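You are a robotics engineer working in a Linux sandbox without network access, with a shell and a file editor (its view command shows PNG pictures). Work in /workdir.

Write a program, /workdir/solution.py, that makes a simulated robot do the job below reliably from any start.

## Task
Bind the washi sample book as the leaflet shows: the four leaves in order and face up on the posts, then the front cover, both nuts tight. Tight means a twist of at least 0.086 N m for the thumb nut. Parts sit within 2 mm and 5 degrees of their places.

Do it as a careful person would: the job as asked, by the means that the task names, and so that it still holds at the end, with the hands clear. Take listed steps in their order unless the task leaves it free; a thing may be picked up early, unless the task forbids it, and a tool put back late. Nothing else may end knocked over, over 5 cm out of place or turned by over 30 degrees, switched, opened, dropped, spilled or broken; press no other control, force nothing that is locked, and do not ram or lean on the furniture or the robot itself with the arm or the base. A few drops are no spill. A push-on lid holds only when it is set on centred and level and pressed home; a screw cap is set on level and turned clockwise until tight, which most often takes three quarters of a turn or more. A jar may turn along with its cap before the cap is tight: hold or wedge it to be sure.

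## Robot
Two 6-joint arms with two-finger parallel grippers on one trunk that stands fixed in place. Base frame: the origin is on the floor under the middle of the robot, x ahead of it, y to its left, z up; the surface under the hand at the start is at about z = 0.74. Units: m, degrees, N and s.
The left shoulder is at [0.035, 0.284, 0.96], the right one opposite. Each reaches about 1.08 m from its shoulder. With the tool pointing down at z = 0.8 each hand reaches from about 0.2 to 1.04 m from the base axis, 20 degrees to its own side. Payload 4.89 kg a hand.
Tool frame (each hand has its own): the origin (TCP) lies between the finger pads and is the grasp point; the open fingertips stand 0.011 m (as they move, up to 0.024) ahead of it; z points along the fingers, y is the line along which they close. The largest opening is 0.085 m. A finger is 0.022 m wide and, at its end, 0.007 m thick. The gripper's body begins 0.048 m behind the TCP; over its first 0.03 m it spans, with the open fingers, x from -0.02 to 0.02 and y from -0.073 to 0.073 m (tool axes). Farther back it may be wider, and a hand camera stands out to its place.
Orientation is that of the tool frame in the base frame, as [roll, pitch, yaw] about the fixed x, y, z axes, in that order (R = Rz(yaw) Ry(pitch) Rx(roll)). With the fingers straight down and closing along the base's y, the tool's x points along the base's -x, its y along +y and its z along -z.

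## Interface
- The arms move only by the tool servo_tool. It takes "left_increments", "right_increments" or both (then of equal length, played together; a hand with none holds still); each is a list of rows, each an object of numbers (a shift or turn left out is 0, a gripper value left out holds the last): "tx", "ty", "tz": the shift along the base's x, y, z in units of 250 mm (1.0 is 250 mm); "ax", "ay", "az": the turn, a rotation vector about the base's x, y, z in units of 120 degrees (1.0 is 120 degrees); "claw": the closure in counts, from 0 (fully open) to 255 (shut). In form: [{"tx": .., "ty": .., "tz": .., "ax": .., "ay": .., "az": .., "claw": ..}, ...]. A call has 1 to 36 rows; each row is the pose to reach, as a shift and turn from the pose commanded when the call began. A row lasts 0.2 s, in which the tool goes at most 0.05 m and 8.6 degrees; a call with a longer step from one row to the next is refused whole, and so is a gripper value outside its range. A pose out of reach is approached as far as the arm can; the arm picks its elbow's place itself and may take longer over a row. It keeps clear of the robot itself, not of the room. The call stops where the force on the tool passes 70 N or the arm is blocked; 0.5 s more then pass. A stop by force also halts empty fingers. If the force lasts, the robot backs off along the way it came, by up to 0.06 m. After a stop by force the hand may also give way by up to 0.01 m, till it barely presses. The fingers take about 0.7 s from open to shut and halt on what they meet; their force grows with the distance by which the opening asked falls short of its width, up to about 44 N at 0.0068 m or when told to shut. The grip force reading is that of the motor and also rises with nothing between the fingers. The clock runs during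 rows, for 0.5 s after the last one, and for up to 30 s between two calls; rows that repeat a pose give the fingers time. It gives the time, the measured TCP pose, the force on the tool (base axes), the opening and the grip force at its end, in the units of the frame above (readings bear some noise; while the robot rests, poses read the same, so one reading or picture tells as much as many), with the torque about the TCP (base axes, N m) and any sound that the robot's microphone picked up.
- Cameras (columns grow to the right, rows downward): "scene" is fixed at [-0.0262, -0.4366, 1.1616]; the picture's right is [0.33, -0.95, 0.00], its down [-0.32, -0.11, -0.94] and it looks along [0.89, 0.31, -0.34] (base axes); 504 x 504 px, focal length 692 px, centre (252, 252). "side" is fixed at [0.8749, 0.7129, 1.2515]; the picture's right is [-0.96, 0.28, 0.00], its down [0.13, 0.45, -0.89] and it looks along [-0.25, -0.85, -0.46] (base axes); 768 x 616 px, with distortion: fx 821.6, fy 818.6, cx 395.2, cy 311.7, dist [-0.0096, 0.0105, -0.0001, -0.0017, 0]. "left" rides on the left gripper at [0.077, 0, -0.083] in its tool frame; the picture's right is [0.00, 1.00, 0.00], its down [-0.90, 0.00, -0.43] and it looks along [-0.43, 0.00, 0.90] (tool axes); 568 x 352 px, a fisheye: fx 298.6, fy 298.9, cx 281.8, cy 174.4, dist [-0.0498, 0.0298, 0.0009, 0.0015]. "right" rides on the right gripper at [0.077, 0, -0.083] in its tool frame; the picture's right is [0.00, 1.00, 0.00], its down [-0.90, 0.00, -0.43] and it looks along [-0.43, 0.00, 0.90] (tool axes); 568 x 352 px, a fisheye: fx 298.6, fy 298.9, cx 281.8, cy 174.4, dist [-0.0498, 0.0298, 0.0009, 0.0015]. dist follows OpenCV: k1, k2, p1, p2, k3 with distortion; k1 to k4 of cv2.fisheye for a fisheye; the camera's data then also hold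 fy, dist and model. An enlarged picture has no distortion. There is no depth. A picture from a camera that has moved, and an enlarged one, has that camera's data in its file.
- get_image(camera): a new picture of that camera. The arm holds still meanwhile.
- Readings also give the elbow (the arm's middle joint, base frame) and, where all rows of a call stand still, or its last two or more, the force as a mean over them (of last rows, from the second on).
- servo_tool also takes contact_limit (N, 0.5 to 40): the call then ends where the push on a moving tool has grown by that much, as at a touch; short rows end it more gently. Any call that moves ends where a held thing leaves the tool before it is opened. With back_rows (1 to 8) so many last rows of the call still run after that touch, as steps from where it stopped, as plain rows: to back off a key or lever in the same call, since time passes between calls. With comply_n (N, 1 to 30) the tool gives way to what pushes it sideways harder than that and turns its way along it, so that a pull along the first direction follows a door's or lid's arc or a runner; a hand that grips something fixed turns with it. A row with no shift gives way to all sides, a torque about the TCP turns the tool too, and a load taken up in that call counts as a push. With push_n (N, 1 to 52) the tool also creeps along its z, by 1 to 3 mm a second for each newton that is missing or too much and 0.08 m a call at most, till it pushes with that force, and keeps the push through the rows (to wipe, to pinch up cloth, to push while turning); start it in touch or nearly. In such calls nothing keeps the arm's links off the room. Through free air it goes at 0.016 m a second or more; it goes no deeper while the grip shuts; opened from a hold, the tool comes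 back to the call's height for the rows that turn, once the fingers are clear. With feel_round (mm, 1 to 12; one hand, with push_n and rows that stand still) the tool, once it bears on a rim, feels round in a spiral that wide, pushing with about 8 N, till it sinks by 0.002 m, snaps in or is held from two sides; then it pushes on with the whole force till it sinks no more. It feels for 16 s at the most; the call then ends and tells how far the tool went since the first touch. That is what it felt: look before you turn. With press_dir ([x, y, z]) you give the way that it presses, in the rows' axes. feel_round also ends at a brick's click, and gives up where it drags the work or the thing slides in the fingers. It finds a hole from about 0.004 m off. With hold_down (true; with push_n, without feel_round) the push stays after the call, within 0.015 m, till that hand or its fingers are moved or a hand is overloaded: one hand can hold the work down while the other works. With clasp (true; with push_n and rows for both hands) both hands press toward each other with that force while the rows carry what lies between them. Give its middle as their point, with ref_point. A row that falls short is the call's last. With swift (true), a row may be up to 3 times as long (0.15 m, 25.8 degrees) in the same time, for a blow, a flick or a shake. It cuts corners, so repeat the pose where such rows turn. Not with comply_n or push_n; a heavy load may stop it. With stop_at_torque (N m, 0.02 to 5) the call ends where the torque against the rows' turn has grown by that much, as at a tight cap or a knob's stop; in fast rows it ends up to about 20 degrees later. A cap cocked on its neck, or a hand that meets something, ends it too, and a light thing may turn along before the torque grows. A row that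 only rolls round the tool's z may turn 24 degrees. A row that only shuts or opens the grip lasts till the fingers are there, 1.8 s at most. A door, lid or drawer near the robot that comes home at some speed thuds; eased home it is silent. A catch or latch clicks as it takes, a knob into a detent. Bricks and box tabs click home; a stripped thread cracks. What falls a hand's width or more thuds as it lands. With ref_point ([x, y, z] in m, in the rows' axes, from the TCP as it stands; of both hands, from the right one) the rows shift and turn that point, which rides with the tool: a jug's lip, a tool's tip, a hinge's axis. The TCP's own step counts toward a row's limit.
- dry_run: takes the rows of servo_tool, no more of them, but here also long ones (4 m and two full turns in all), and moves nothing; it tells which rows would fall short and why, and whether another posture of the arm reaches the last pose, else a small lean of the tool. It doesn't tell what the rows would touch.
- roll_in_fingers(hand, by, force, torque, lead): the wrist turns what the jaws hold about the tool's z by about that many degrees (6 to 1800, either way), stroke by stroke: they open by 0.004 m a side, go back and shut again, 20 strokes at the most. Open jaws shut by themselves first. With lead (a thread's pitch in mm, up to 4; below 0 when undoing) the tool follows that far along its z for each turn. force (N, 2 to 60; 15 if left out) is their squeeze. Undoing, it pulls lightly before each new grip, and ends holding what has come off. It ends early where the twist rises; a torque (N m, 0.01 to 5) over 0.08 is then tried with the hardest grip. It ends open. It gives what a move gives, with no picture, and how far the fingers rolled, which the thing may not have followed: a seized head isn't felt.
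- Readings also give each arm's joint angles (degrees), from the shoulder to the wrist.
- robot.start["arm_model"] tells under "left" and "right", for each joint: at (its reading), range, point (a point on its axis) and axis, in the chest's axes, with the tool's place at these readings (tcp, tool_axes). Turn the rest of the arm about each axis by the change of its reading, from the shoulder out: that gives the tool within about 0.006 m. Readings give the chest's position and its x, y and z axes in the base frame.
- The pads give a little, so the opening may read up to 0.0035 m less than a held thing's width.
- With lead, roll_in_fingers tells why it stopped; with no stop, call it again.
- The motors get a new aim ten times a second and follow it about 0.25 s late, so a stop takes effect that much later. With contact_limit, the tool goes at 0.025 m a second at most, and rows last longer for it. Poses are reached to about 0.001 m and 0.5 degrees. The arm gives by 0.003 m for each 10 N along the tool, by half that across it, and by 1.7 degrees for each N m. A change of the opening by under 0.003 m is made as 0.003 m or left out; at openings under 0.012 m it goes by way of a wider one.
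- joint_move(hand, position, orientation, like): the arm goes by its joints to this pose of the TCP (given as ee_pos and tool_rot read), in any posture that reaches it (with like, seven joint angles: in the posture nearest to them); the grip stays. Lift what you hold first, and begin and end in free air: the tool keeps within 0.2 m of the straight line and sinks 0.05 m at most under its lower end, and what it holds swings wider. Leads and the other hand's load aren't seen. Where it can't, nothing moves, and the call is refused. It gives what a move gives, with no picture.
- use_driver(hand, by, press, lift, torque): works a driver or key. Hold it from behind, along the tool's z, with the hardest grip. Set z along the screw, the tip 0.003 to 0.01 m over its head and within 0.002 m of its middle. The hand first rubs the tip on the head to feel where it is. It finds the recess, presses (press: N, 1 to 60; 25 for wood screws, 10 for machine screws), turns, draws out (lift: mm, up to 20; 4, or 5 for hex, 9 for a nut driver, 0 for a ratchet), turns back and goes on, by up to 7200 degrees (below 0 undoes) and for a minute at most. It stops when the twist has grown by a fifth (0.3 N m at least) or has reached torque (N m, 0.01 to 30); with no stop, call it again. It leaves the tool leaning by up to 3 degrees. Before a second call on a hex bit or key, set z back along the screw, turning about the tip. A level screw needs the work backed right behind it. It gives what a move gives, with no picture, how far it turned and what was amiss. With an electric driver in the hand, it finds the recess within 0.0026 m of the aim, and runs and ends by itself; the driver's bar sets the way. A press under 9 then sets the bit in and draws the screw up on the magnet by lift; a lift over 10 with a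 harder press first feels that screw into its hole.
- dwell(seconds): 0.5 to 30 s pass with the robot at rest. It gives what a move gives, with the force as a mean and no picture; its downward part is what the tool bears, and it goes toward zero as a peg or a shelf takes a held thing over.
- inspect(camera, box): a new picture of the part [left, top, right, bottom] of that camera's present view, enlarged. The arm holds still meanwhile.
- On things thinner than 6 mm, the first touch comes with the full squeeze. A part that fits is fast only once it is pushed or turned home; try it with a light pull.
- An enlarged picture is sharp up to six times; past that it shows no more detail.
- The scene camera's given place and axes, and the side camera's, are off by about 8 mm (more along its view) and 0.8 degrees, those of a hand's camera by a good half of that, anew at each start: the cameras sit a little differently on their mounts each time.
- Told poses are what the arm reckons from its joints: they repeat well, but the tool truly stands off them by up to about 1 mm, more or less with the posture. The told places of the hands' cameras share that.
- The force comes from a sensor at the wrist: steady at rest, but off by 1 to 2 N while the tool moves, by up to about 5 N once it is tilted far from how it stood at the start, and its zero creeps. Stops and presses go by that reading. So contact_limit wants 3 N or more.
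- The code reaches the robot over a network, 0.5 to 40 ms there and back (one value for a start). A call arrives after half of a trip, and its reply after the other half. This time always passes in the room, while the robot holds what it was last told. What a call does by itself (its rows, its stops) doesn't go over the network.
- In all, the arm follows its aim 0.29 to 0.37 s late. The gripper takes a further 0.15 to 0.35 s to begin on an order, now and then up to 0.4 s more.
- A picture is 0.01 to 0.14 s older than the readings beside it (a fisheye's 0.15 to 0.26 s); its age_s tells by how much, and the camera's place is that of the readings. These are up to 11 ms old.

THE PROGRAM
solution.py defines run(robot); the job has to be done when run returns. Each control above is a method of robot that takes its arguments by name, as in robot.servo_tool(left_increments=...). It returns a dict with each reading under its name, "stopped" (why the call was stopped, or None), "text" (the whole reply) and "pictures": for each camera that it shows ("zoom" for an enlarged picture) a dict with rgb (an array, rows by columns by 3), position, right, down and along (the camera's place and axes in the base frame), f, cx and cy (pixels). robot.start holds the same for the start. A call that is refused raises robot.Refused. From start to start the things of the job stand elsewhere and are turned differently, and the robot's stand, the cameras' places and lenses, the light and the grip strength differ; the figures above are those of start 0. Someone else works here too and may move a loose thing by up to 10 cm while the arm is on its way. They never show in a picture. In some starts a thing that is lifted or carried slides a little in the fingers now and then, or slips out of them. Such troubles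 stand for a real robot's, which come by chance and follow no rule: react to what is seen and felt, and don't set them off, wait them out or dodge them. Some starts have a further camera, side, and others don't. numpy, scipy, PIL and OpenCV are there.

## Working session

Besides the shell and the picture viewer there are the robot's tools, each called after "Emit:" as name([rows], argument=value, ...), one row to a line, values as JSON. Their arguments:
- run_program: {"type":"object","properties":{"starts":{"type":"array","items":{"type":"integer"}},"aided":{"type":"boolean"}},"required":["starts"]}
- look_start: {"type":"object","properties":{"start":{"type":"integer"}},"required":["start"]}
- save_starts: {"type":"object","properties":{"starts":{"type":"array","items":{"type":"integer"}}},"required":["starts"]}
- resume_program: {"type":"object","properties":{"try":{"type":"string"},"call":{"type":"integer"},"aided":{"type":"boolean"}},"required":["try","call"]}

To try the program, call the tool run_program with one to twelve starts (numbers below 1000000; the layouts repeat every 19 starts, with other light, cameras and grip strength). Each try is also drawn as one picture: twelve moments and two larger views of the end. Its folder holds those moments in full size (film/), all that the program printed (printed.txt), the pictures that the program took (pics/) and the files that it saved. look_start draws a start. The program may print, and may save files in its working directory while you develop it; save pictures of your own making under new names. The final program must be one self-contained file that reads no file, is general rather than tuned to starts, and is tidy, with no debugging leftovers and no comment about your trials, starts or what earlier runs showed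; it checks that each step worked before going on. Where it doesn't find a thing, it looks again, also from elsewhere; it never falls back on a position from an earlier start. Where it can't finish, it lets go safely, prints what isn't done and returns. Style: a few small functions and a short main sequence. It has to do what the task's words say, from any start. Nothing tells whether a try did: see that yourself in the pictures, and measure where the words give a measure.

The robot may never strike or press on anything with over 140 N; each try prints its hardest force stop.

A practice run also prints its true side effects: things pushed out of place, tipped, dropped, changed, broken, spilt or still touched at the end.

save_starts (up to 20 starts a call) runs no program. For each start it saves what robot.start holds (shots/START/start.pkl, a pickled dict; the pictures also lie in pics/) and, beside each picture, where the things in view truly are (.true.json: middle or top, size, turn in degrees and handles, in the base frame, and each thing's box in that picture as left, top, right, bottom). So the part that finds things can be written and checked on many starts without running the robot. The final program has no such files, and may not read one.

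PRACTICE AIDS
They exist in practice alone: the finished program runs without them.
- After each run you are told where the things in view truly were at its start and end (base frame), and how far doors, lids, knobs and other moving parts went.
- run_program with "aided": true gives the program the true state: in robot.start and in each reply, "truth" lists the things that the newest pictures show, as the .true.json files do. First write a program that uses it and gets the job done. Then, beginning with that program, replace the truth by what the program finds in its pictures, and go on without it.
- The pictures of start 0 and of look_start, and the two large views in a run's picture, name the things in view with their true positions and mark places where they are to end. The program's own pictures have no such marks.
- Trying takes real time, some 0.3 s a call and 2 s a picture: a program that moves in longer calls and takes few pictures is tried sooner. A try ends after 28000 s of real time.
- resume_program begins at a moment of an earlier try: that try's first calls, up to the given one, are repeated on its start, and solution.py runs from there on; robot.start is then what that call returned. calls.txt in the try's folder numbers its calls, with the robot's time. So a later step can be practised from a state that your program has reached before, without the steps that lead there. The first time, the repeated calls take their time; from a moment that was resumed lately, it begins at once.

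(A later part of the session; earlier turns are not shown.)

```bash
cd /workdir && cat src/c_vision.py
```

```text
# ---------------------------------------------------------------- seeing parts in pictures

FREE, LEVEL = 0.05, 1e-6  # how far a fit may tilt a part (rad)


def solve(residuals, guess, spread, scale, rounds=4):
    """Robust least squares; spread tells how far each unknown may be expected to lie from zero."""
    guess, stiffness = np.array(guess, float), 1 / np.square(spread)
    for _ in range(rounds):
        errors = residuals(guess)
        slopes = np.column_stack([(residuals(guess + nudge) - errors) / 1e-6 for nudge in 1e-6 * np.eye(len(guess))])
        weights = 1 / (scale + errors ** 2 / scale) ** 2
        guess -= np.linalg.solve(slopes.T @ (weights[:, None] * slopes) + np.diag(stiffness),
                                 slopes.T @ (weights * errors) + stiffness * guess)
    return guess


def likeness(colours, own):
    """1 for the colour own, also in some shade, and 0 for a clearly different one."""
    change = np.log(colours + 15) - np.log(own + 15)
    shade = change.mean(-1)
    return np.exp(-np.square(change - shade[..., None]).sum(-1) / 0.25 ** 2 - (shade / 0.55) ** 2)


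def cluttered(view, points):
    """At which points a picture shows something else than the bare mat."""
    change = np.log(view.colours(view.project(points)) + 15) - np.log(np.add(MAT_COLOUR, 15))
    shade = change.mean(-1)
    return (np.linalg.norm(change - shade[..., None], axis=-1) > 0.25) & (shade > -0.4) | (shade > 0.9)


def find_mat(views, plane):
    """The work mat's pose on a plane: where the pictures get lighter outward all along its outline."""
    step, ticks = 5 * MM, range(-600, 601, 5)
    points = apply(plane, grid(ticks, ticks)).reshape(len(ticks), -1, 3).swapaxes(0, 1)
    rises = 0
    for view in views:
        pixels = view.project(points)
        light = cv2.GaussianBlur(np.log(view.colours(pixels).mean(-1) + 15), (0, 0), 1.2)
        rises += np.clip(np.gradient(light), -0.1, 0.1) * view.holds(pixels)
    outflow = np.gradient(rises[0], axis=0) + np.gradient(rises[1], axis=1)
    size, middle, peaks = np.round(MAT_SIZE / step).astype(int) + 1, len(ticks) // 2, []
    for angle in range(180):
        turned = cv2.warpAffine(outflow, cv2.getRotationMatrix2D((middle, middle), angle, 1), outflow.shape)
        _, score, _, (column, row) = cv2.minMaxLoc(cv2.blur(turned, size.tolist(), borderType=cv2.BORDER_CONSTANT))
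        peaks.append((score, frame(yaw=angle) @ frame(((column - middle) * step, (row - middle) * step, 0))))
    return plane @ max(peaks, key=lambda peak: peak[0])[1]


class Edges:
    """Where a picture shows a part's own colour to end, within reach of its outline at a pose."""

    def __init__(self, view, part, pose, reach):
        pixels = view.project(apply(pose, part.points))
        along = unit(view.project(apply(pose, part.points + 1e-4 * np.cross(part.normals, [0, 0, 1]))) - pixels)
        across = along[:, ::-1] * [1, -1]
        gain = ((view.project(apply(pose, part.points + 1e-4 * part.normals)) - pixels) * across).sum(1) / 1e-4
        across *= np.sign(gain)[:, None]
        span = np.clip(reach * abs(gain), 2, 70)
        steps = np.arange(-np.ceil(span.max()) - 3, np.ceil(span.max()) + 3.1, 0.5)
        lines = pixels[:, None] + steps[:, None] * across[:, None]
        colours = sum(view.colours(lines + shift * along[:, None]) for shift in (-1.5, 0, 1.5)) / 3
        own = likeness(colours, np.median(view.colours(view.project(apply(pose, part.plain))), axis=0))
        rise = np.linalg.norm(colours[:, 8:-4] - colours[:, 4:-8], axis=-1)
        inside, outside, steps = own[:, :-12], own[:, 12:], steps[6:-6]
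        peak = (rise >= np.roll(rise, 1, 1)) & (rise >= np.roll(rise, -1, 1)) & (abs(steps) < span[:, None])
        merit = peak * np.sqrt(rise) * (part.round or np.minimum(4 * inside, 1) * (inside > 1.3 * outside))
        rows, best = np.arange(len(pixels)), np.clip(merit.argmax(1), 1, len(steps) - 2)
        before, top, after = (rise[rows, best + k] for k in (-1, 0, 1))
        offset = steps[best] + np.clip(0.25 * (after - before) / np.maximum(2 * top - before - after, 1e-6), -0.5, 0.5)
        found = (merit[rows, best] > 2) & view.holds(pixels)
        self.view, self.points, self.side = view, part.points[found], part.side[found]
        self.pixels, self.across = (pixels + offset[:, None] * across)[found], across[found]
        self.scale, self.gain = np.maximum(span[found] / 4, 0.7), abs(gain[found])

    def errors(self, pose, camera=None):
        return ((self.view.project(apply(pose, self.points), camera) - self.pixels) * self.across).sum(1)


def fit(view, part, pose, reach=4 * MM, rise=5 * MM, lean=FREE):
    """Moves a part's pose onto its edges. Also gives the share of each side of its outline that was seen."""
    change, spread = np.zeros(6), [0.02, 0.02, rise, lean, lean, 0.2]
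    for span in (reach, reach * 0.7, reach / 2, reach / 4, 0.7 * MM, 0.5 * MM):
        edges = Edges(view, part, pose @ screw(change), max(span, 0.5 * MM))
        change = solve(lambda x: edges.errors(pose @ screw(x)), change, spread, edges.scale)
    pose = pose @ screw(change)
    close = abs(edges.errors(pose)) < np.maximum(0.3 * MM * edges.gain, 0.8)
    return pose, np.bincount(edges.side[close], minlength=part.side.max() + 1) / np.bincount(part.side)


def features(rgb):
    red, green, blue = np.moveaxis(rgb, -1, 0)
    return np.dstack([(red + green + blue) / 3, red - green, (red + green) / 2 - blue]).astype(np.float32)


def match(plan, drawing):
    """Normalised correlation of a drawing with each place of a plan."""
    pattern = drawing - drawing.mean((0, 1))
    height, width = pattern.shape[:2]
    product = cv2.matchTemplate(plan, pattern / np.linalg.norm(pattern), cv2.TM_CCORR)
    variance = (cv2.blur(plan ** 2, (width, height)) - cv2.blur(plan, (width, height)) ** 2).sum(-1)
    variance = variance[height // 2:, width // 2:][:product.shape[0], :product.shape[1]]
    return product / np.sqrt((np.maximum(variance, 0) + 100) * height * width)


def search(view, part, plane, half, count=4):
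    """The poses on a plane, up to half from its origin, where the picture is most like the part."""
    step = 1 * MM if part.round else 3 * MM
    drawing = features(part.drawing(step))
    plan = features(view.plan(plane, half + np.linalg.norm(part.extent), step))
    size = len(plan)
    peaks = []
    for angle in [0] if part.round else range(0, 360, 5):
        turn = cv2.getRotationMatrix2D((size // 2, size // 2), angle, 1)
        scores = match(cv2.warpAffine(plan, turn, (size, size)), drawing)
        rows, columns = np.nonzero((scores > 0.5) & (scores == cv2.dilate(scores, np.ones((9, 9)))))
        for row, column in zip(rows, columns):
            at = (np.array([column - scores.shape[1] // 2, row - scores.shape[0] // 2, 0])) * step
            peaks.append((scores[row, column], plane @ frame(yaw=angle) @ frame(at)))
    poses = []
    for _, pose in sorted(peaks, key=lambda peak: -peak[0]):
        if len(poses) < count and all(np.linalg.norm(pose[:3, 3] - p[:3, 3]) > part.width / 2 for p in poses):
            poses.append(pose)
    return poses


def resemblance(view, part, pose):
    """The best correlation with the part's drawing close to a pose, either way round."""
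    step = 1 * MM if part.round else 2 * MM
    drawing = features(part.drawing(step))
    plan = features(view.plan(pose, part.extent[0] + 4 * step, step))
    plan = plan[(len(plan) - len(drawing)) // 2 - 4:][:len(drawing) + 8]
    return max(match(plan, drawing).max(), match(plan[::-1, ::-1].copy(), drawing).max())


def recognised(view, part, pose, least=0.45):
    """Whether the picture is enough like a sheet at a pose, and not clearly more like another sheet."""
    rivals = [resemblance(view, other, pose) - 0.03 for other in [BACK, *LEAFLET_ORDER] if other is not part]
    return resemblance(view, part, pose) > max(least, *rivals)


def outlined(shares):
    """Whether enough of a part's outline was seen to trust its pose."""
    return np.sort(shares[:4])[-3:].min() > 0.5


def sharpest(view, points, normals, half):
    """The level shift of an outline that lays it on the picture's edges, and how clearly it beats other shifts."""
    def sharpness(shifts):
        shifted = points + shifts[:, None]
        inner, outer = (view.colours(view.project(shifted + side * 0.17 * MM * normals)) for side in (-1, 1))
        return np.sqrt(np.linalg.norm(outer - inner, axis=-1)).mean(1)

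    best, margin = np.zeros(3), None
    for span, step in ((half, 0.2 * MM), (0.25 * MM, 0.05 * MM)):
        ticks = np.arange(-span, span + step / 2, step)
        shifts = best + [(x, y, 0) for x in ticks for y in ticks]
        scores = sharpness(shifts)
        best = shifts[scores.argmax()]
        margin = margin or scores.max() / np.median(scores)
    return best, margin


def find_post(view, tip, length, half=2.4 * MM):
    """Where the tip of a post is that is expected at tip and stands out by length, and how clearly it shows."""
    away = frame(tip, np.degrees(np.arctan2(*(tip - view.pose[:3, 3])[1::-1])))
    outline = [(x, y, 0, nx, ny, 0) for x, y, nx, ny in rim((0, 0), 1.5, 24)]
    outline += [(x, y, -1.5, nx, ny, 0) for x, y, nx, ny in rim((0, 0), 2.5, 32) if nx > -0.01]
    outline += [(0, 2.5 * side, -z, 0, side, 0) for side in (-1, 1) for z in np.linspace(1.5, length / MM, 10)]
    outline = np.array(outline)
    shift, margin = sharpest(view, apply(away, outline[:, :3] * MM), outline[:, 3:] @ away[:3, :3].T, half)
    return tip + shift, margin


def fit_nut(view, guess):
    """The pose of a standing nut close to a guess, and the shares of its rim and bore that were seen."""
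    shift, _ = sharpest(view, apply(guess, NUT.points), NUT.normals @ guess[:3, :3].T, 4 * MM)
    return fit(view, NUT, frame(shift) @ guess, reach=0.8 * MM)


def brassy(colours):
    red, green, blue = np.moveaxis(colours, -1, 0)
    return (blue < 0.45 * red) & (green > 0.55 * red) & (green < 0.85 * red)


def lying_nut(view, floor, half):
    """The pose of a nut that lies on its side, or None. From above, its knurling shows as fine parallel grooves."""
    step = 0.2 * MM
    plane = lifted(floor, 0.85 * NUT.width)
    plan = view.plan(plane, half, step)
    light = np.log(plan[..., 0] + 15)
    fine = light - cv2.medianBlur(light, 5)
    slope = cv2.Sobel(fine, -1, 1, 0) + 1j * cv2.Sobel(fine, -1, 0, 1)
    grain = np.where(brassy(cv2.blur(plan, (5, 5))), -slope ** 2 / (abs(slope) ** 2 + 0.05 ** 2), 0)
    grain = cv2.GaussianBlur(np.dstack([grain.real, grain.imag]), (0, 0), 3 * MM / step) @ [1, 1j]
    log("  grooves %.2f" % abs(grain).max())  #D
    if abs(grain).max() < 0.22:
        return None
    _, patches = cv2.connectedComponents(np.uint8(abs(grain) > 0.55 * abs(grain).max()))
    rows, columns = np.nonzero(patches == patches.flat[abs(grain).argmax()])
    at = np.array([columns.mean() - len(plan) // 2, rows.mean() - len(plan) // 2, 0]) * step
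    middle = plane @ frame(at, np.angle(grain[rows, columns].sum(), deg=True) / 2)
    collar = grid([-5, -5.5, -6, -6.5], range(-4, 5)) - [0, 0, 2 * MM]
    log("  collar", [brassy(view.colours(view.project(apply(pose, collar)))).mean() for pose in (middle, middle @ frame(yaw=180))])  #D
    middle = max(middle, middle @ frame(yaw=180),
                 key=lambda pose: brassy(view.colours(view.project(apply(pose, collar)))).sum())
    return lifted(middle, -0.35 * NUT.width) @ frame((KNURL / 2, 0, 0), 0, 90)


def nuts_below(view, floor, half):
    """The nuts that a picture from straight above shows on a floor. A standing one may be upside down."""
    bores = search(view, BORE, lifted(floor, NUT.thickness), half)
    nuts = [pose for pose in bores if resemblance(view, BORE, pose) > 0.56]
    lying = lying_nut(view, floor, half)
    log("  below", [fmt(p) for p in nuts], fmt(lying))  #D
    if lying is not None and all(distance(lying, nut) > 0.8 * NUT.width for nut in nuts):
        nuts.append(lying)
    return nuts
```

```bash
cd /workdir && cat src/d_hand.py src/e_desk.py
```

```text
# ---------------------------------------------------------------- the hands

PARKS = {"left": (0.42, 0.40, 1.02), "right": (0.38, -0.40, 1.02)}
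FIRST_JOINTS = {"left": (0.06, 0.42, 0.96), "right": (0.06, -0.42, 0.96)}
WRIST, FULL_REACH, FULL_TWIST = 0.2419, 0.808, 168
MAT_GUESS = 0.748
CARRY = 32 * MM
WIDE, PLAY, SQUEEZE = 85 * MM, 12 * MM, 3.5 * MM


def downward(at, yaw):
    """A tool pose with the fingers down and the camera toward yaw."""
    return frame(at, yaw, 0, 180)


def finger_length(gap):
    """How far the fingertips stand ahead of the TCP."""
    return np.interp(gap / MM, [8, 18, 32, 50, 65, 85], [24.2, 24.3, 23.6, 21.2, 18.0, 11.4]) * MM


def fingertips(gap):
    return np.array([[x * 11 * MM, y * gap / 2, finger_length(gap)] for x in (-1, 1) for y in (-1, 1)])


class Hand:
    """An arm with its gripper and camera. pose is where the tool is, aim where it was sent."""

    def __init__(self, robot, side):
        self.robot, self.side = robot, side
        self.read(robot.start)
        self.aim, self.asked = self.pose, WIDE
        picture = robot.start["pictures"][side]
        camera = frame(picture["position"])
        camera[:3, :3] = Rotation.from_matrix(np.c_[picture["right"], picture["down"], picture["along"]]).as_matrix()
        self.lens, self.mount = View(picture, camera), inverse(self.pose) @ camera
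        self.mat, self.stop = MAT_GUESS, ""
        self.held = self.home = None

    def read(self, reply):
        roll, pitch, yaw = reply[self.side + "_tool_rot"]
        self.pose = frame(reply[self.side + "_ee_pos"], yaw, pitch, roll)
        self.gap = reply[self.side + "_finger_gap"]
        self.reply = reply  #D

    def level(self, pose, height):
        """A pose laid level at a height over the mat, as this arm reckons it."""
        return frame((*pose[:2, 3], self.mat + height), heading(pose))

    def clearance(self, pose):
        """How high the fingertips are over the mat at a pose of the tool."""
        return apply(pose, fingertips(self.gap))[:, 2].min() - self.mat

    def posture(self, pose):
        """How far the arm stretches for a pose, its bearing, and the last joint's twist."""
        offset = 0.134 if self.side == "left" else -0.134
        wrist = pose[:3, 3] - WRIST * pose[:3, 2] - FIRST_JOINTS[self.side]
        bearing = np.arctan2(wrist[1], wrist[0]) + np.arcsin(offset / max(np.hypot(*wrist[:2]), 0.14))
        across = np.array([-np.sin(bearing), np.cos(bearing), 0])
        reach = np.linalg.norm(wrist - 0.1 * unit(np.cross(pose[:3, 2], across)) + offset * across)
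        return reach, np.degrees(bearing), wrapped(heading(pose) - 180 - np.degrees(bearing))

    def twisted(self, at, twist):
        """The downward pose at a point that gives the last joint this twist."""
        return downward(at, self.posture(downward(at, 0))[1] + 180 + twist)

    def strain(self, poses):
        """Grows toward the arm's limits, and is over 1 where a pose is beyond them."""
        postures = np.array([self.posture(pose) for pose in poses])
        return max(postures[:, 0].max() / FULL_REACH, 0.5 + 0.5 * abs(postures[:, 2]).max() / FULL_TWIST)

    def path(self, goal, pace):
        """Poses from the present aim to a goal. They turn the way that keeps the last joint in its range,
        and come nearer to the robot where a leaning tool would swing the wrist out of reach."""
        turn = sum(self.posture(goal)[1:]) - sum(self.posture(self.aim)[1:])
        if abs(wrapped(turn)) < 4:
            turn = wrapped(turn)
        rest = Rotation.from_matrix(self.aim[:3, :3].T @ (frame(yaw=-turn) @ goal)[:3, :3]).as_rotvec()
        shift = goal[:3, 3] - self.aim[:3, 3]
        swing = WRIST * np.radians(max(tilt(self.aim), tilt(goal))) * np.radians(abs(turn))
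        rows = max((np.linalg.norm(shift) + swing) / pace, (abs(turn) + np.degrees(np.linalg.norm(rest))) / 8.3)
        speeds = np.ones(1) if rows <= 1 else np.r_[1 / 3, 2 / 3, np.ones(int(rows)), 2 / 3, 1 / 3]
        poses, farthest = [], max(FULL_REACH, self.posture(self.aim)[0], self.posture(goal)[0])
        for share in np.cumsum(speeds) / speeds.sum():
            pose = frame(yaw=share * turn) @ self.aim @ screw(np.r_[0, 0, 0, share * rest])
            pose[:3, 3] = self.aim[:3, 3] + share * shift
            reach, bearing, _ = self.posture(pose)
            pose[:3, 3] -= 1.2 * max(reach - farthest, 0) * frame(yaw=bearing)[:3, 0]
            poses.append(pose)
        return poses

    def play(self, poses, gap=None, **options):
        """Goes through poses in one call; true if nothing stopped the hand."""
        rows = []
        for pose in poses:
            turn = Rotation.from_matrix(pose[:3, :3] @ self.aim[:3, :3].T).as_rotvec(degrees=True)
            values = np.r_[(pose[:3, 3] - self.aim[:3, 3]) / 0.25, turn / 120].tolist()
            rows.append(dict(zip(("tx", "ty", "tz", "ax", "ay", "az"), values)))
        if gap is not None:
            self.asked = gap
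            rows[0]["claw"] = int(np.clip((85.2 - gap / MM) / 0.3345, 0, 255))
        reply = self.robot.servo_tool(**{self.side + "_increments": rows}, **options)
        self.read(reply)
        self.stop = reply["stopped"] or ""
        arrived = not self.stop and not any("out of reach" in key for key in reply)
        self.aim = poses[-1] if arrived else self.pose
        if not arrived: log("   STOP", self.side, reply["time"], self.stop[:110] or "SHORT", "off", (self.pose[:3, 3] - poses[-1][:3, 3]) / MM, sense(self))  #D
        return arrived

    def move(self, goal, gap=None, pace=45 * MM, rest=0, **options):
        poses = self.path(goal, pace) + [goal] * rest
        return all(self.play(poses[k:k + 36], gap, **options) for k in range(0, len(poses), 36))

    def roll(self, degrees, step, lead=0.0, **options):
        """Turns clockwise about the tool's own axis, advancing by lead for each turn."""
        angles = np.linspace(0, degrees, int(abs(degrees) / step) + 2)[1:]
        return self.play([self.aim @ frame((0, 0, lead * angle / 360), angle) for angle in angles], **options)

    def rise(self, height, pace=45 * MM):
        """Goes straight up till the TCP is at least that high."""
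        if self.aim[2, 3] < height:
            self.move(lifted(self.aim, height - self.aim[2, 3]), pace=pace)

    def lower(self, depth, pace=2 * MM):
        """Goes straight down; true if it met nothing on the way."""
        start = self.aim
        free = self.move(lifted(start, -depth), pace=pace, rest=1, contact_limit=3)
        if not free:
            self.aim = lifted(start, self.pose[2, 3] - start[2, 3])
        return free

    def set_gap(self, gap):
        self.play([self.aim] * 4, gap)

    def holding(self):
        return self.gap > self.asked + 1.5 * MM

    def cant(self):
        """By how many degrees the held part slopes from one finger to the other."""
        return -np.degrees(np.arcsin(self.held[1, 2])) * np.sign(self.held[1, 1])

    def take(self, place, width, home):
        """Closes on a part that lies between the fingers and lifts it; false if they did not close on it."""
        self.set_gap(width - SQUEEZE)
        log("gripped", "nut" if width < 0.03 else "sheet", "%.1f" % ((self.gap - width) / MM), sense(self))  #D
        if abs(self.gap - width) > 1.8 * MM:
            self.set_gap(width + PLAY / 2)
            return False
        self.home, self.held = home, inverse(self.pose) @ place
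        self.rise(self.aim[2, 3] + CARRY - self.clearance(self.pose), 10 * MM)
        return True

    def carry(self, goal):
        """Brings the held part to rest at a pose; true if it got there and is still in the fingers."""
        return self.holding() and self.move(goal @ inverse(self.held), pace=30 * MM, rest=2) and self.holding()

    def aim_load(self, goal):
        """Brings the held part to a pose and takes out the error with which the arm arrives."""
        self.carry(goal)
        for _ in range(3):
            error = (goal - self.pose @ self.held)[:3, 3]
            log("   aim", error / MM, "yaw %.2f" % wrapped(heading(goal) - heading(self.pose @ self.held)))  #D
            if np.linalg.norm(error[:2]) < 0.5 * MM:
                break
            self.move(frame(error * [1, 1, 0]) @ self.aim, rest=1)

    def let_go(self):
        self.set_gap(min(self.gap + PLAY, WIDE))

    def put_back(self):
        """Sets down what the hand still holds where it belongs, and goes clear."""
        if self.holding():
            self.rise(self.aim[2, 3] + CARRY + 10 * MM - self.clearance(self.pose), 10 * MM)
            self.carry(self.level(self.home, CARRY + 20 * MM) @ frame(roll=self.cant()))
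        if self.holding():
            self.lower((self.pose @ self.held)[2, 3] - self.home[2, 3], 3 * MM)
            self.let_go()
        self.rise(self.mat + 0.08)

    def park(self):
        if np.linalg.norm(self.aim[:3, 3] - PARKS[self.side]) > 0.02:
            self.rise(self.mat + 0.11)
            self.move(downward(PARKS[self.side], 180))

    def look(self, points=None):
        """A picture by the hand's camera, enlarged round the points if some are given."""
        if points is None:
            picture = self.robot.get_image(camera=self.side)["pictures"][self.side]
        else:
            pixels = self.lens.project(points, self.pose @ self.mount)
            size = np.array(self.lens.rgb.shape[1::-1])
            low = np.clip(pixels.min(0) - 14, 0, size - 40)
            box = np.r_[low, np.clip(pixels.max(0) + 14, low + 40, size)].astype(int).tolist()
            picture = self.robot.inspect(camera=self.side, box=box)["pictures"]["zoom"]
        keep(self, picture)  #D
        return View(picture, self.pose @ self.mount)


# ---------------------------------------------------------------- finding things

WORK_MIDDLE = (0.65, 0, 0)
VIEWPOINTS = [("left", (0.70, 0.12, 1.02), 135), ("right", (0.52, -0.08, 1.02), 135),
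              ("left", (0.62, 0.02, 1.04), 200), ("right", (0.46, -0.20, 1.04), 180),
              ("left", (0.72, 0.20, 1.00), 100), ("right", (0.50, 0.00, 1.02), 240)]
TIPPINGS = [(0, 0), (0, -16), (0, 16), (-8, 0), (8, 0)]
ATTEMPTS = 12


class Unfinished(Exception):
    pass


class Desk:
    """The hands, and what is known of the things before them. book is the back cover's pose."""

    def __init__(self, robot):
        self.hands = {side: Hand(robot, side) for side in ("left", "right")}
        self.surveys, self.fresh = [], []
        self.mat = self.book = None
        self.bound, self.homes = [BACK], {}
        self.setbacks = 0

    def attempts(self):
        """Counts the attempts at one step of the job."""
        for count in range(ATTEMPTS):
            self.setbacks = count
            yield count

    def shunned(self, *ways):
        """Which of some ways to avoid for now, so that what has failed twice is tried differently."""
        return [None, *ways][self.setbacks // 2 % (len(ways) + 1)]

    def height(self):
        """How high the top of the stack is over the mat."""
        return sum(part.thickness for part in self.bound)

    def over_stack(self, pose, margin=0.0):
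        return np.all(abs((inverse(self.book) @ pose)[:2, 3]) < np.add([70 * MM, 26 * MM], margin))

    def travel(self, hand, goal, gap=WIDE):
        """Brings an empty hand to rest at a pose over the work, with the other one out of its way."""
        self.hands["left" if hand.side == "right" else "right"].park()
        hand.rise(min(goal[2, 3], hand.mat + 0.06))
        hand.move(goal, gap, rest=2)

    def survey(self):
        """A wide picture from the next viewpoint. It also serves to place the mat."""
        side, at, yaw = VIEWPOINTS[len(self.surveys) % len(VIEWPOINTS)]
        hand = self.hands[side]
        self.travel(hand, downward(at, yaw))
        view = hand.look()
        self.surveys.append(view)
        self.fresh.insert(0, view)
        self.mat = find_mat(self.surveys[:len(VIEWPOINTS)], hand.level(frame(WORK_MIDDLE), 0))
        log("mat", fmt(self.mat))  #D
        return view

    def spot(self, view, part):
        """Where a wide picture shows a part. Only the mat counts, for the leaflet shows the parts too."""
        poses = search(view, part, lifted(self.mat, (3 if part is BACK else 11) * MM), np.linalg.norm(MAT_SIZE) / 2, 12)
        poses = [pose for pose in poses if np.all(abs((inverse(self.mat) @ pose)[:2, 3]) < MAT_SIZE / 2)]
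        log("spot", part.name, [(fmt(p), round(float(resemblance(view, part, p)), 2)) for p in poses])  #D
        surroundings = (part.points + 12 * MM * part.normals)[part.side < 4]
        return [pose for pose in poses[:4] if (part.round or recognised(view, part, pose, 0.62))
                and cluttered(view, apply(pose, surroundings)).mean() < 0.8][:3 if part.round else 1]

    def sightings(self, part):
        """Rough poses of a part: from the wide pictures at hand, then from new ones taken elsewhere."""
        for view in self.fresh[:2]:
            yield from self.spot(view, part)
        for _ in VIEWPOINTS:
            yield from self.spot(self.survey(), part)


def either_way(back):
    """The two poses of the back cover that have the same outline."""
    return back, back @ frame((0, -8 * MM, 0), 180)


def post_contrast(view, back):
    """How much the places of the posts stand out from the back cover's colour."""
    shafts = HOLES[:, None] + np.outer(np.arange(2, 8), [0, 0, MM])
    plain = np.median(view.colours(view.project(apply(back, BACK.plain))), axis=0)
    return np.mean(1 - likeness(view.colours(view.project(apply(back, shafts))), plain))


def measure(view, part, guess, heights, tippings=(None,)):
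    """A sheet's exact pose near a guess, or None. Its top is at about one of the heights, and it is tipped about
    as one of the tippings (pitch and roll) says; for None it is taken to be level."""
    starts = [pose for height in heights for pose in search(view, part, frame((*guess[:2, 3], height)), 25 * MM, 1)]
    starts.sort(key=lambda pose: -resemblance(view, part, pose))
    starts.append(frame((*guess[:2, 3], heights[0]), heading(guess)))
    best, best_share = None, 0.45
    for tipping, start in itertools.product(tippings, starts):
        pose, shares = fit(view, part, start @ frame((0, 0, 0), 0, *tipping or (0, 0)), lean=FREE if tipping else LEVEL)
        log("  measure", part.name, fmt(pose), shares, "like %.2f" % resemblance(view, part, pose), recognised(view, part, pose))  #D
        if outlined(shares) and shares.mean() > best_share and recognised(view, part, pose):
            best, best_share = pose, shares.mean()
        if best_share > 0.75:
            break
    return best


def see_book(desk, hand, view, guess):
    """Takes the book's pose from its top sheet and the tips of its posts; false if it is not near the guess."""
    top = measure(view, desk.bound[-1], guess, [hand.mat + desk.height()])
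    if top is None or abs(top[2, 3] - hand.mat - desk.height()) > 3 * MM:
        return False
    if desk.bound[-1] is BACK:
        top = max(either_way(top), key=lambda pose: pose[:3, 0] @ desk.book[:3, 0])
    length = BACK.thickness + POST_HEIGHT - desk.height()
    tips = apply(levelled(top), HOLES + [0, 0, length])
    for tip in tips:
        found, margin = find_post(view, tip, length)
        log("  post", (found - tip) / MM, "margin %.2f" % margin)  #D
        if margin > 1.5 and np.linalg.norm(found - tip) < 1.5 * MM:
            tip[:] = found
    spine = frame(tips.mean(0), np.degrees(np.arctan2(*(tips[1] - tips[0])[1::-1])))
    log("  book", fmt(desk.book), "->", fmt(spine @ frame(-HOLES.mean(0) - [0, 0, POST_HEIGHT])))  #D
    desk.book = spine @ frame(-HOLES.mean(0) - [0, 0, POST_HEIGHT])
    return True


def book_viewpoint(desk, hand, book):
    """A tool pose from which the camera sees the whole book, clear of the fingers."""
    def cost(yaw):
        strain = hand.strain([poses[yaw]])
        return strain if strain > 0.96 or yaw == desk.shunned(*poses) else strain - 1

    above = hand.level(book, 64 * MM)
    poses = {yaw: above @ downward((0, 0, 0), yaw) @ frame((-45 * MM, 0, 0)) for yaw in (-90, 90)}
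    return poses[min(poses, key=cost)]


def check_book(desk, guess):
    """Looks at the book with an empty hand; true if it is near the guess."""
    hand = min(desk.hands.values(), key=lambda hand: hand.strain([book_viewpoint(desk, hand, guess)]))
    desk.travel(hand, book_viewpoint(desk, hand, guess))
    return see_book(desk, hand, hand.look(apply(hand.level(guess, desk.height()), 1.3 * BACK.points)), guess)


def obstruction(desk, view, footprint):
    """0 where the fingers have room to go down on some points, and more the less room they have."""
    to_posts = np.linalg.norm(footprint[:, None, :2] - apply(desk.book, HOLES)[:, :2], axis=-1)
    return cluttered(view, footprint).mean() + np.interp(to_posts.min() / MM, [6, 13], [1, 0])


def take_stock(desk):
    """When things may have moved: empties the hands, forgets the old wide pictures and finds the book again."""
    log("RECOVER")  #D
    for hand in desk.hands.values():
        hand.put_back()
    desk.fresh = []
    if not check_book(desk, desk.book):
        for guess in desk.spot(desk.survey(), desk.bound[-1]):
            if distance(guess, desk.book) < 0.15:
                check_book(desk, guess)


def calibrate(desk, hand, guess):
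    """Finds how the camera sits on a hand, and how high the mat is, by looking at the back cover from three sides
    and touching it. Gives the cover's pose, or None."""
    seen, back = [], hand.level(guess, BACK.thickness)
    for twist in (-80, 0, 80):
        above = hand.twisted(apply(hand.level(back, 63 * MM), (0, -4 * MM, 0)), twist)
        desk.travel(hand, above @ frame((-20 * MM, -35 * MM, 0)) if twist else above)
        view = hand.look(apply(back, 1.2 * BACK.points))
        back = measure(view, BACK, back, back[2, 3] + np.array([0, -12, 12]) * MM, [(0, 0)])
        if back is None:
            return None
        back = max(either_way(back), key=lambda pose: post_contrast(view, pose))
        seen.append(Edges(view, BACK, back, 0.5 * MM))
        if not twist:
            hand.set_gap(NUT.width)
            if hand.lower(60 * MM, 3 * MM):
                return None
            height = hand.pose[2, 3] - finger_length(NUT.width)
    start = frame((*back[:2, 3], height), heading(back))

    def errors(x):
        return np.concatenate([edges.errors(start @ screw(x[6:]), edges.view.pose @ screw(x[:6])) for edges in seen])

    x = np.zeros(12)
    for scale in (20, 5, 1, 0.5):
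        x = solve(errors, x, [0.01] * 6 + [0.03, 0.03, 1e-7, 0.002, 0.002, 0.2], scale)
    log("calib", hand.side, x[:3] / MM, np.degrees(x[3:6]), fmt(start @ screw(x[6:])), np.percentile(abs(errors(x)), [50, 80, 95]))  #D
    if np.percentile(abs(errors(x)), 80) > 1.5:
        return None
    hand.mount, hand.mat = hand.mount @ screw(x[:6]), height - BACK.thickness
    return levelled(start @ screw(x[6:]))


def prepare(desk):
    for hand in desk.hands.values():
        backs = (calibrate(desk, hand, guess) for guess in desk.sightings(BACK))
        desk.book = next((back for back in backs if back is not None), None)
        if desk.book is None:
            raise Unfinished("the back cover was not found")
    desk.fresh = []
```

```bash
cd /workdir && cat src/f_sheets.py
```

```text
# ---------------------------------------------------------------- putting sheets on the posts

BITE = 5 * MM
PUSH = 35 * MM


def sheet_grip(part, flip, lean, along):
    """The tool's pose in a sheet's frame: across its width, with the fingertips just below it."""
    tool = downward((0, 0, 0), flip) @ frame(pitch=lean)
    tips = apply(tool, fingertips(part.width))
    return frame((along * MM - tips[:, 0].mean(), 0, -BITE - tips[:, 2].min())) @ tool


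def beside(desk, hand, grip):
    """Where to hold a sheet so that the camera shows it and the book together."""
    camera = grip @ hand.mount
    in_focus = camera[0, 3] - (camera[2, 3] + CARRY) * camera[0, 2] / camera[2, 2] + 8 * MM * np.sign(grip[0, 0])
    return hand.level(desk.book, CARRY + BITE) @ frame((-in_focus, -78 * MM, 0))


def lack_of_room(desk, hand, view, place, along):
    """0 where the fingers can go down on both sides of a sheet and past it."""
    footprint = apply(place, grid(range(along - 12, along + 13, 4), [-36, -33, -30, -27, 27, 30, 33, 36]))
    return obstruction(desk, view, footprint) + 0.1 * (footprint[:, 2].min() < hand.mat + BITE + 1 * MM)


def plan_grip(desk, part, place, hands, view=None):
    """The hand and the grip that serve best where a sheet lies, over the book and, if it has to go back, at its rest.
    Where the fingers cannot go down past the sheet, the tool leans: their corners still bite its edges."""
    def cost(hand, flip, lean, along):
        grip = sheet_grip(part, flip, lean, along)
        stations = [hand.level(place, 0), hand.level(place, 60 * MM), desk.book, beside(desk, hand, grip)]
        strain = hand.strain([pose @ grip for pose in stations])
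        strain_at_rest = hand.strain([hand.level(desk.homes.get(part, place), 50 * MM) @ grip])
        upright = crowding[along] > 0.03 and abs(lean) < 18
        return (1000 * max(strain - 1, 0) + 20 * max(strain_at_rest - 1, 0) + strain
                + 5 * crowding[along] + 3 * upright + (flip == desk.shunned(0, 180))
                + abs(lean) / (20 if lean < 0 else 40) + abs(along) / 100)

    spots = [along for along in range(-52, 53, 13) if part.tab is None or abs(along - part.tab) > 29]
    crowding = {along: lack_of_room(desk, hands[0], view, place, along) if view else 0 for along in spots}
    choices = itertools.product(hands, (0, 180), range(-30, 31, 6), spots)
    hand, *grip = min(choices, key=lambda choice: cost(*choice))
    log("plan" if view else "preplan", part.name, hand.side, *grip, "%.2f" % cost(hand, *grip), np.array(list(crowding.values())))  #D
    return hand, sheet_grip(part, *grip)


def find_sheet(desk, part):
    """Brings a hand over a sheet; gives the hand, its picture and the sheet's pose."""
    for guess in desk.sightings(part):
        hand, grip = plan_grip(desk, part, guess, list(desk.hands.values()))
        desk.travel(hand, hand.level(guess, 57 * MM) @ grip)
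        view = hand.look(apply(guess, 1.4 * part.points))
        place = measure(view, part, guess, hand.mat + np.array([16, 9, 2]) * MM, TIPPINGS)
        if place is not None:
            return hand, view, levelled(place) if tilt(place) < 1.5 else place
    raise Unfinished(f"the {part.name} was not found")


def pick_sheet(desk, hand, part, view, place, home):
    """Takes a sheet by its long edges; false if it lies so that the fingers do not get it.
    Over the book they stay above the bound sheets, which would otherwise come off with it."""
    on_rest = abs(apply(place, HOLES) - apply(home, HOLES)).max() < 6 * MM and place[2, 3] > hand.mat + 12 * MM
    roll = np.arcsin(place[2, 1])
    width = part.width * np.cos(roll) + part.thickness * abs(np.sin(roll))
    low_edge = lifted(place @ frame(roll=-np.degrees(roll)), -part.width / 2 * abs(np.sin(roll)))
    tool = low_edge @ plan_grip(desk, part, low_edge, [hand], None if on_rest else view)[1]
    if desk.over_stack(tool @ frame((0, 0, finger_length(width))), [15 * MM, 0]):
        tool = lifted(tool, max(hand.mat + desk.height() + 0.6 * MM - apply(tool, fingertips(width))[:, 2].min(), 0))
        log("  over stack")  #D
    depth = CARRY - hand.clearance(tool)
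    hand.move(lifted(tool, depth), width + (PLAY if on_rest else 7 * MM), rest=2)
    hand.lower(depth, 4 * MM)
    return hand.take(place, width, home)


def push_sheet(desk, hand, view, place):
    """Pushes a sheet that the fingers did not get, downhill or toward bare mat, by an edge that they can reach."""
    def cost(side):
        room = grid(range(-80, 81, 8), range(-42, 43, 6)) - PUSH * unit(side)
        room = room[np.any(abs(room[:, :2]) > [72 * MM, 27 * MM], axis=1)]
        return cluttered(view, apply(place, room)).sum() / 300 - 2 * place[2, :3] @ unit(side)

    for side in sorted([*grid([-70, 70], [0]), *grid([0], [-30, 25])], key=cost):
        way = -unit(place[:3, :3] @ side * [1, 1, 0])
        start = apply(place, side) - 16 * MM * way + [0, 0, finger_length(0) - 2.5 * MM]
        tools = [downward(start, heading(place) + yaw) for yaw in range(0, 360, 90)]
        tool = min(tools, key=lambda pose: hand.strain([pose]))
        depth = CARRY - start[2] + finger_length(0) + hand.mat
        desk.travel(hand, lifted(tool, depth), 0)
        hand.lower(depth, 3 * MM)
        log("PUSH", side / MM, "%.1f" % ((hand.pose[2, 3] - start[2]) / MM))  #D
        if hand.pose[2, 3] < start[2] + 1.5 * MM:
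            hand.move(frame((PUSH + 5 * MM) * way) @ hand.aim, pace=5 * MM, contact_limit=15)
            return


def thread_sheet(desk, hand, part):
    """Lowers the held sheet over the posts and lets it go there; false if that did not work."""
    for nudge in (0, 0, 0.7 * MM, -0.7 * MM):
        if abs(hand.cant()) > 7 or not hand.carry(beside(desk, hand, inverse(hand.held))):
            return False
        sheet = hand.pose @ hand.held
        view = hand.look(np.r_[apply(sheet, part.points), apply(hand.level(desk.book, desk.height()), BACK.points)])
        sheet = measure(view, part, sheet, [sheet[2, 3]], TIPPINGS)
        if sheet is None or not see_book(desk, hand, view, desk.book):
            return False
        log("held", fmt(hand.held), "->", fmt(inverse(hand.pose) @ sheet))  #D
        hand.held = inverse(hand.pose) @ sheet
        if not hand.carry(lifted(desk.book, POST_HEIGHT + part.thickness + 10 * MM)):
            return False
        hand.aim_load(desk.book @ frame((0, nudge, POST_HEIGHT + part.thickness + 2.5 * MM)))
        hand.lower(hand.clearance(hand.pose) - desk.height() - 1 * MM)
        below_tips = desk.book[2, 3] + POST_HEIGHT - (hand.pose @ hand.held)[2, 3] + part.thickness
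        log("lowered", "%.1f" % (below_tips / MM), sense(hand))  #D
        if hand.holding() and below_tips > 1.8 * MM:
            hand.let_go()
            return True
        hand.rise(hand.aim[2, 3] + 12 * MM, 5 * MM)
    return False


def lies_on_stack(desk, hand, part, pose):
    if pose is None:
        return False
    error = inverse(hand.level(desk.book, desk.height() + part.thickness)) @ pose
    log("on stack?", fmt(error))  #D
    return (np.linalg.norm(error[:2, 3]) < 5 * MM and abs(error[2, 3]) < 2 * MM
            and tilt(error) < 2 and abs(heading(error)) < 5)


def see_bound(desk, hand, part):
    """Backs off from a sheet that was let go, and looks whether it has dropped into its place."""
    hand.move(lifted(hand.aim, 35 * MM), pace=15 * MM, rest=2)
    expected = hand.level(desk.book, desk.height() + part.thickness)
    view = hand.look(apply(expected, 1.1 * part.points))
    return lies_on_stack(desk, hand, part, measure(view, part, expected, [expected[2, 3]]))


def bind(desk, part):
    for _ in desk.attempts():
        hand, view, place = find_sheet(desk, part)
        home = desk.homes.setdefault(part, place)
        if lies_on_stack(desk, hand, part, place):
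            break
        if not pick_sheet(desk, hand, part, view, place, home):
            push_sheet(desk, hand, view, place)
        elif thread_sheet(desk, hand, part) and see_bound(desk, hand, part):
            break
        take_stock(desk)
    else:
        raise Unfinished(f"the {part.name} could not be put on the posts")
    desk.bound.append(part)
```

```bash
cd /workdir && cat src/g_nuts.py src/h_main.py
```

```text
# ---------------------------------------------------------------- screwing on the nuts

NUT_BITE = 6.5 * MM
PITCH = 0.8 * MM
TIGHT = 0.125


def post_tip(desk, hole):
    return apply(desk.book, hole + [0, 0, POST_HEIGHT])


def places_on_cover(desk):
    return [desk.book @ frame(at) for at in grid([-45, 0, 45], [0])]


def over_nut(nut):
    """Where the TCP is when the fingers hold a nut by its upper part."""
    return nut[:3, 3] + [0, 0, finger_length(NUT.width) - NUT_BITE]


def see_nut(view, guess):
    """An upright nut's pose close to a guess, or None."""
    nut, shares = fit_nut(view, guess)
    log("  nut", fmt(guess), "->", fmt(nut), shares)  #D
    return nut if shares.min() > 0.6 else None


def floor_under(desk, hand, pose):
    """The level frame under a pose: on the front cover, or else on the mat."""
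    return hand.level(frame(pose[:3, 3]), desk.height() if desk.over_stack(pose) else 0)


def look_down(desk, hand, guess, other_post):
    """Looks at a place from straight above; gives the picture, and a nut that is not on the other post or None."""
    floor = floor_under(desk, hand, guess)
    desk.travel(hand, hand.twisted(floor[:3, 3] + [0, 0, 0.17], 0) @ frame(pitch=25) @ frame(-hand.mount[:3, 3]))
    view = hand.look(apply(floor, 4 * NUT.points))
    return view, next((nut for nut in nuts_below(view, floor, 35 * MM) if distance(nut, other_post) > 6 * MM), None)


def find_nut(desk, hole, suspects):
    """Looks for a nut for a post, first at the suspected places; gives the hand, its picture and the nut's pose."""
    other_post = desk.book @ frame(hole * [-1, 1, 1])
    for guess in itertools.chain(suspects, desk.sightings(NUT), places_on_cover(desk)):
        if distance(guess, other_post) < 14 * MM:
            continue
        stations = guess[:3, 3], post_tip(desk, hole)
        hand = min(desk.hands.values(), key=lambda hand: hand.strain(
            [book_viewpoint(desk, hand, desk.book), *(hand.twisted(at, 0) for at in stations)]))
        view, nut = look_down(desk, hand, guess, other_post)
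        if nut is not None and distance(nut, guess) > 12 * MM:
            view, nut = look_down(desk, hand, nut, other_post)
        if nut is not None:
            return hand, view, nut
    raise Unfinished("no nut was found")


def axis_heading(nut):
    """Where the flat face of a lying nut looks."""
    return np.degrees(np.arctan2(nut[1, 2], nut[0, 2]))


def plan_nut_grip(desk, hand, view, nut):
    """Where the fingers have most room to take a nut: the pose it would have standing, the tool's, and its width."""
    def cost(yaw, width, offset):
        tool = downward(top, yaw) @ frame((offset * MM, 0, 0))
        beside_nut = np.outer([-1, 1], width / 2 / MM + np.array([4, 8, 12])).flat
        return (obstruction(desk, view, apply(tool, grid(range(-12, 13, 4), list(beside_nut))))
                + abs(hand.posture(tool)[2]) / 2000 + abs(offset) / 150 + (hand.strain([tool]) > 1))

    top = floor_under(desk, hand, nut @ frame((0, 0, -NUT.thickness / 2)))[:3, 3] + [0, 0, NUT.thickness]
    if tilt(nut) < 45:
        ways = [(heading(hand.twisted(top, twist)), NUT.width) for twist in range(-165, 166, 15)]
    else:
        ways = [(axis_heading(nut) + 90 * k, NUT.thickness if k % 2 else NUT.width) for k in range(4)]
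    choices = [(*way, offset) for way in ways for offset in (0, -6, 6)]
    yaw, width, offset = min(choices, key=lambda choice: cost(*choice))
    log("nutgrip %.0f %.0f %d cost %.2f" % (yaw, width / MM, offset, cost(yaw, width, offset)))  #D
    return frame(top, yaw), downward(over_nut(frame(top)), yaw) @ frame((offset * MM, 0, 0)), width


def stands_upright(hand, nut):
    """Seen aslant, a nut's bore lies in the middle of its rim only if its flat face is up."""
    view = hand.look(apply(nut, 3 * NUT.points))
    return any(see_nut(view, lifted(nut, rise * MM)) is not None for rise in (0, 6, -6))


def pick_nut(hand, place, tool, width, home):
    hand.move(lifted(tool, 20 * MM), width + PLAY, rest=1)
    hand.lower(20 * MM, 5 * MM)
    return hand.take(place, width, home)


def tip_over(desk, nut, yaw):
    """Gives a nut that lies on its side or upside down a quarter turn toward upright."""
    def tool(height, yaw, lean):
        return (downward(middle + [0, 0, height], yaw) @ frame(pitch=lean)
                @ frame((-3 * MM, 0, 1 * MM - finger_length(NUT.width))))

    lying = tilt(nut) > 45
    middle = apply(nut, (0, 0, -KNURL / 2 if lying else KNURL / 2 - NUT.thickness))
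    grip = tool(0, axis_heading(nut) if lying else yaw, -30)
    hand, release = min(((hand, tool(CARRY, heading(hand.twisted(middle, twist)), 50))
                         for hand in desk.hands.values() for twist in (-90, 90)),
                        key=lambda choice: choice[0].strain([grip, choice[1]]))
    log("TIP", hand.side, fmt(nut), "%.2f" % hand.strain([grip, release]))  #D
    desk.travel(hand, lifted(grip, 30 * MM), NUT.width + PLAY)
    hand.lower(30 * MM, 4 * MM)
    if hand.take(frame(middle), NUT.width, frame(middle)) and hand.carry(release @ hand.held):
        hand.lower(hand.clearance(hand.pose), 3 * MM)
        hand.let_go()


def set_nut(desk, hand, hole):
    """Sets the held nut on a post and lets it go; gives its pose there, or None."""
    viewpoint = book_viewpoint(desk, hand, desk.book)
    if not hand.carry(viewpoint @ hand.held):
        return None
    if not see_book(desk, hand, hand.look(apply(hand.level(desk.book, desk.height()), 1.3 * BACK.points)), desk.book):
        return None
    tip, length = post_tip(desk, hole), BACK.thickness + POST_HEIGHT - desk.height()
    for _ in range(4):
        if not hand.carry(frame(tip, heading(viewpoint)) @ frame((-16 * MM, 0, NUT.thickness + 6 * MM))):
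            return None
        view = hand.look(np.r_[apply(hand.pose @ hand.held, NUT.points), tip + NUT.points])
        nut, (found, margin) = see_nut(view, hand.pose @ hand.held), find_post(view, tip, length)
        log("  post", (found - tip) / MM, "margin %.2f" % margin)  #D
        if nut is None or margin < 1.4:
            return None
        tip = found
        hand.held = inverse(hand.pose) @ nut @ frame(yaw=heading(viewpoint) - heading(nut))
        log("held", fmt(hand.held))  #D
        hand.aim_load(frame(tip + [0, 0, NUT.thickness + 2.5 * MM], heading(viewpoint)))
        hand.lower(8 * MM, 1.5 * MM)
        nut = hand.pose @ hand.held
        sunk = tip[2] + NUT.thickness - nut[2, 3]
        log("set", "sunk %.2f" % (sunk / MM), (nut[:2, 3] - tip[:2]) / MM, sense(hand))  #D
        if hand.holding() and sunk > 1 * MM:
            hand.let_go()
            return nut
        hand.rise(hand.aim[2, 3] + 6 * MM)
    return None


def stroke(hand, nut, gap, press, degrees, step, torque):
    """Turns a nut once by the wrist. The press keeps the book from turning along. True if the torque was reached."""
    hand.move(downward(over_nut(nut), heading(hand.aim)), rest=1)
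    hand.set_gap(gap)
    hand.play([lifted(hand.aim, -press)] * 2)
    log("  pressed", fmt(hand.pose), sense(hand))  #D
    start = heading(hand.pose)  #D
    hand.roll(degrees, step, PITCH, stop_at_torque=torque)
    reached = "torque" in hand.stop
    log("  turned %.0f" % ((start - heading(hand.pose)) % 360), reached, fmt(hand.pose), sense(hand))  #D
    hand.play([hand.pose] * 4, NUT.width + PLAY)
    return reached


def screw_down(desk, hand, nut):
    """Runs a nut down its post and tightens it; true once it is seen to be seated and has twice borne the torque."""
    seat = hand.mat + desk.height() + NUT.thickness
    seated, proofs, misses = False, 0, 0
    for _ in range(30):
        hand.move(downward(over_nut(nut), heading(hand.aim)), NUT.width + PLAY)
        for twist in (155, 100, 45):
            hand.roll(hand.posture(hand.aim)[2] - twist, 23)
            hand.move(hand.aim, rest=1)
            seen = see_nut(hand.look(apply(nut, 1.3 * NUT.points)), levelled(nut))
            if seen is not None:
                break
        if seen is None or tilt(seen) > 12:
            return False
        nut = seen
        log("nut over seat %.2f" % ((nut[2, 3] - seat) / MM), "seated", seated, "proofs", proofs)  #D
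        if nut[2, 3] > seat + 1.5 * MM:
            seated, proofs = False, 0
        if proofs == 2:
            return True
        if not seated:
            seated = stroke(hand, nut, NUT.width - SQUEEZE, 4.5 * MM, twist + 150, 8.5, 0.06)
        elif stroke(hand, nut, 0, 7 * MM, 45, 3, TIGHT if misses < 4 else 0.85 * TIGHT):
            proofs += 1
        else:
            misses += 1
    return False


def fasten(desk, hole):
    """Screws a nut onto a post. A nut that has fallen over is first brought to a free place and set upright there."""
    suspects = []
    for _ in desk.attempts():
        hand, view, found = find_nut(desk, hole, suspects)
        place, tool, width = plan_nut_grip(desk, hand, view, found)
        home = desk.homes.setdefault(NUT, place)
        desk.travel(hand, lifted(tool, 35 * MM), 50 * MM)
        upright, on_post = tilt(found) < 45 and stands_upright(hand, place), None
        if not upright and distance(place, home) < 25 * MM:
            tip_over(desk, found, heading(place))
        elif upright and distance(place, desk.book @ frame(hole)) < 4 * MM:
            on_post = lifted(place, 4 * MM)
        elif pick_nut(hand, place, tool, width, home) and upright:
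            on_post = set_nut(desk, hand, hole)
        tight = on_post is not None and screw_down(desk, hand, on_post)
        last_place = hand.pose
        take_stock(desk)
        if tight:
            return
        suspects = [last_place, *places_on_cover(desk)] if upright else [home, place]
    raise Unfinished("a nut could not be screwed tight")


def run(robot):
    desk = Desk(robot)
    to_do = [f"the {part.name} on the posts" for part in LEAFLET_ORDER] + ["the first nut", "the second nut"]
    try:
        prepare(desk)
        for part in LEAFLET_ORDER:
            bind(desk, part)
            to_do.pop(0)
        for hole in HOLES:
            fasten(desk, hole)
            to_do.pop(0)
        print("The book is bound and both nuts are tight.")
    except (Unfinished, robot.Refused) as trouble:
        print(f"Stopped: {trouble}. Not done: {', '.join(to_do)}.")
    for hand in desk.hands.values():
        hand.put_back()
        hand.park()
```

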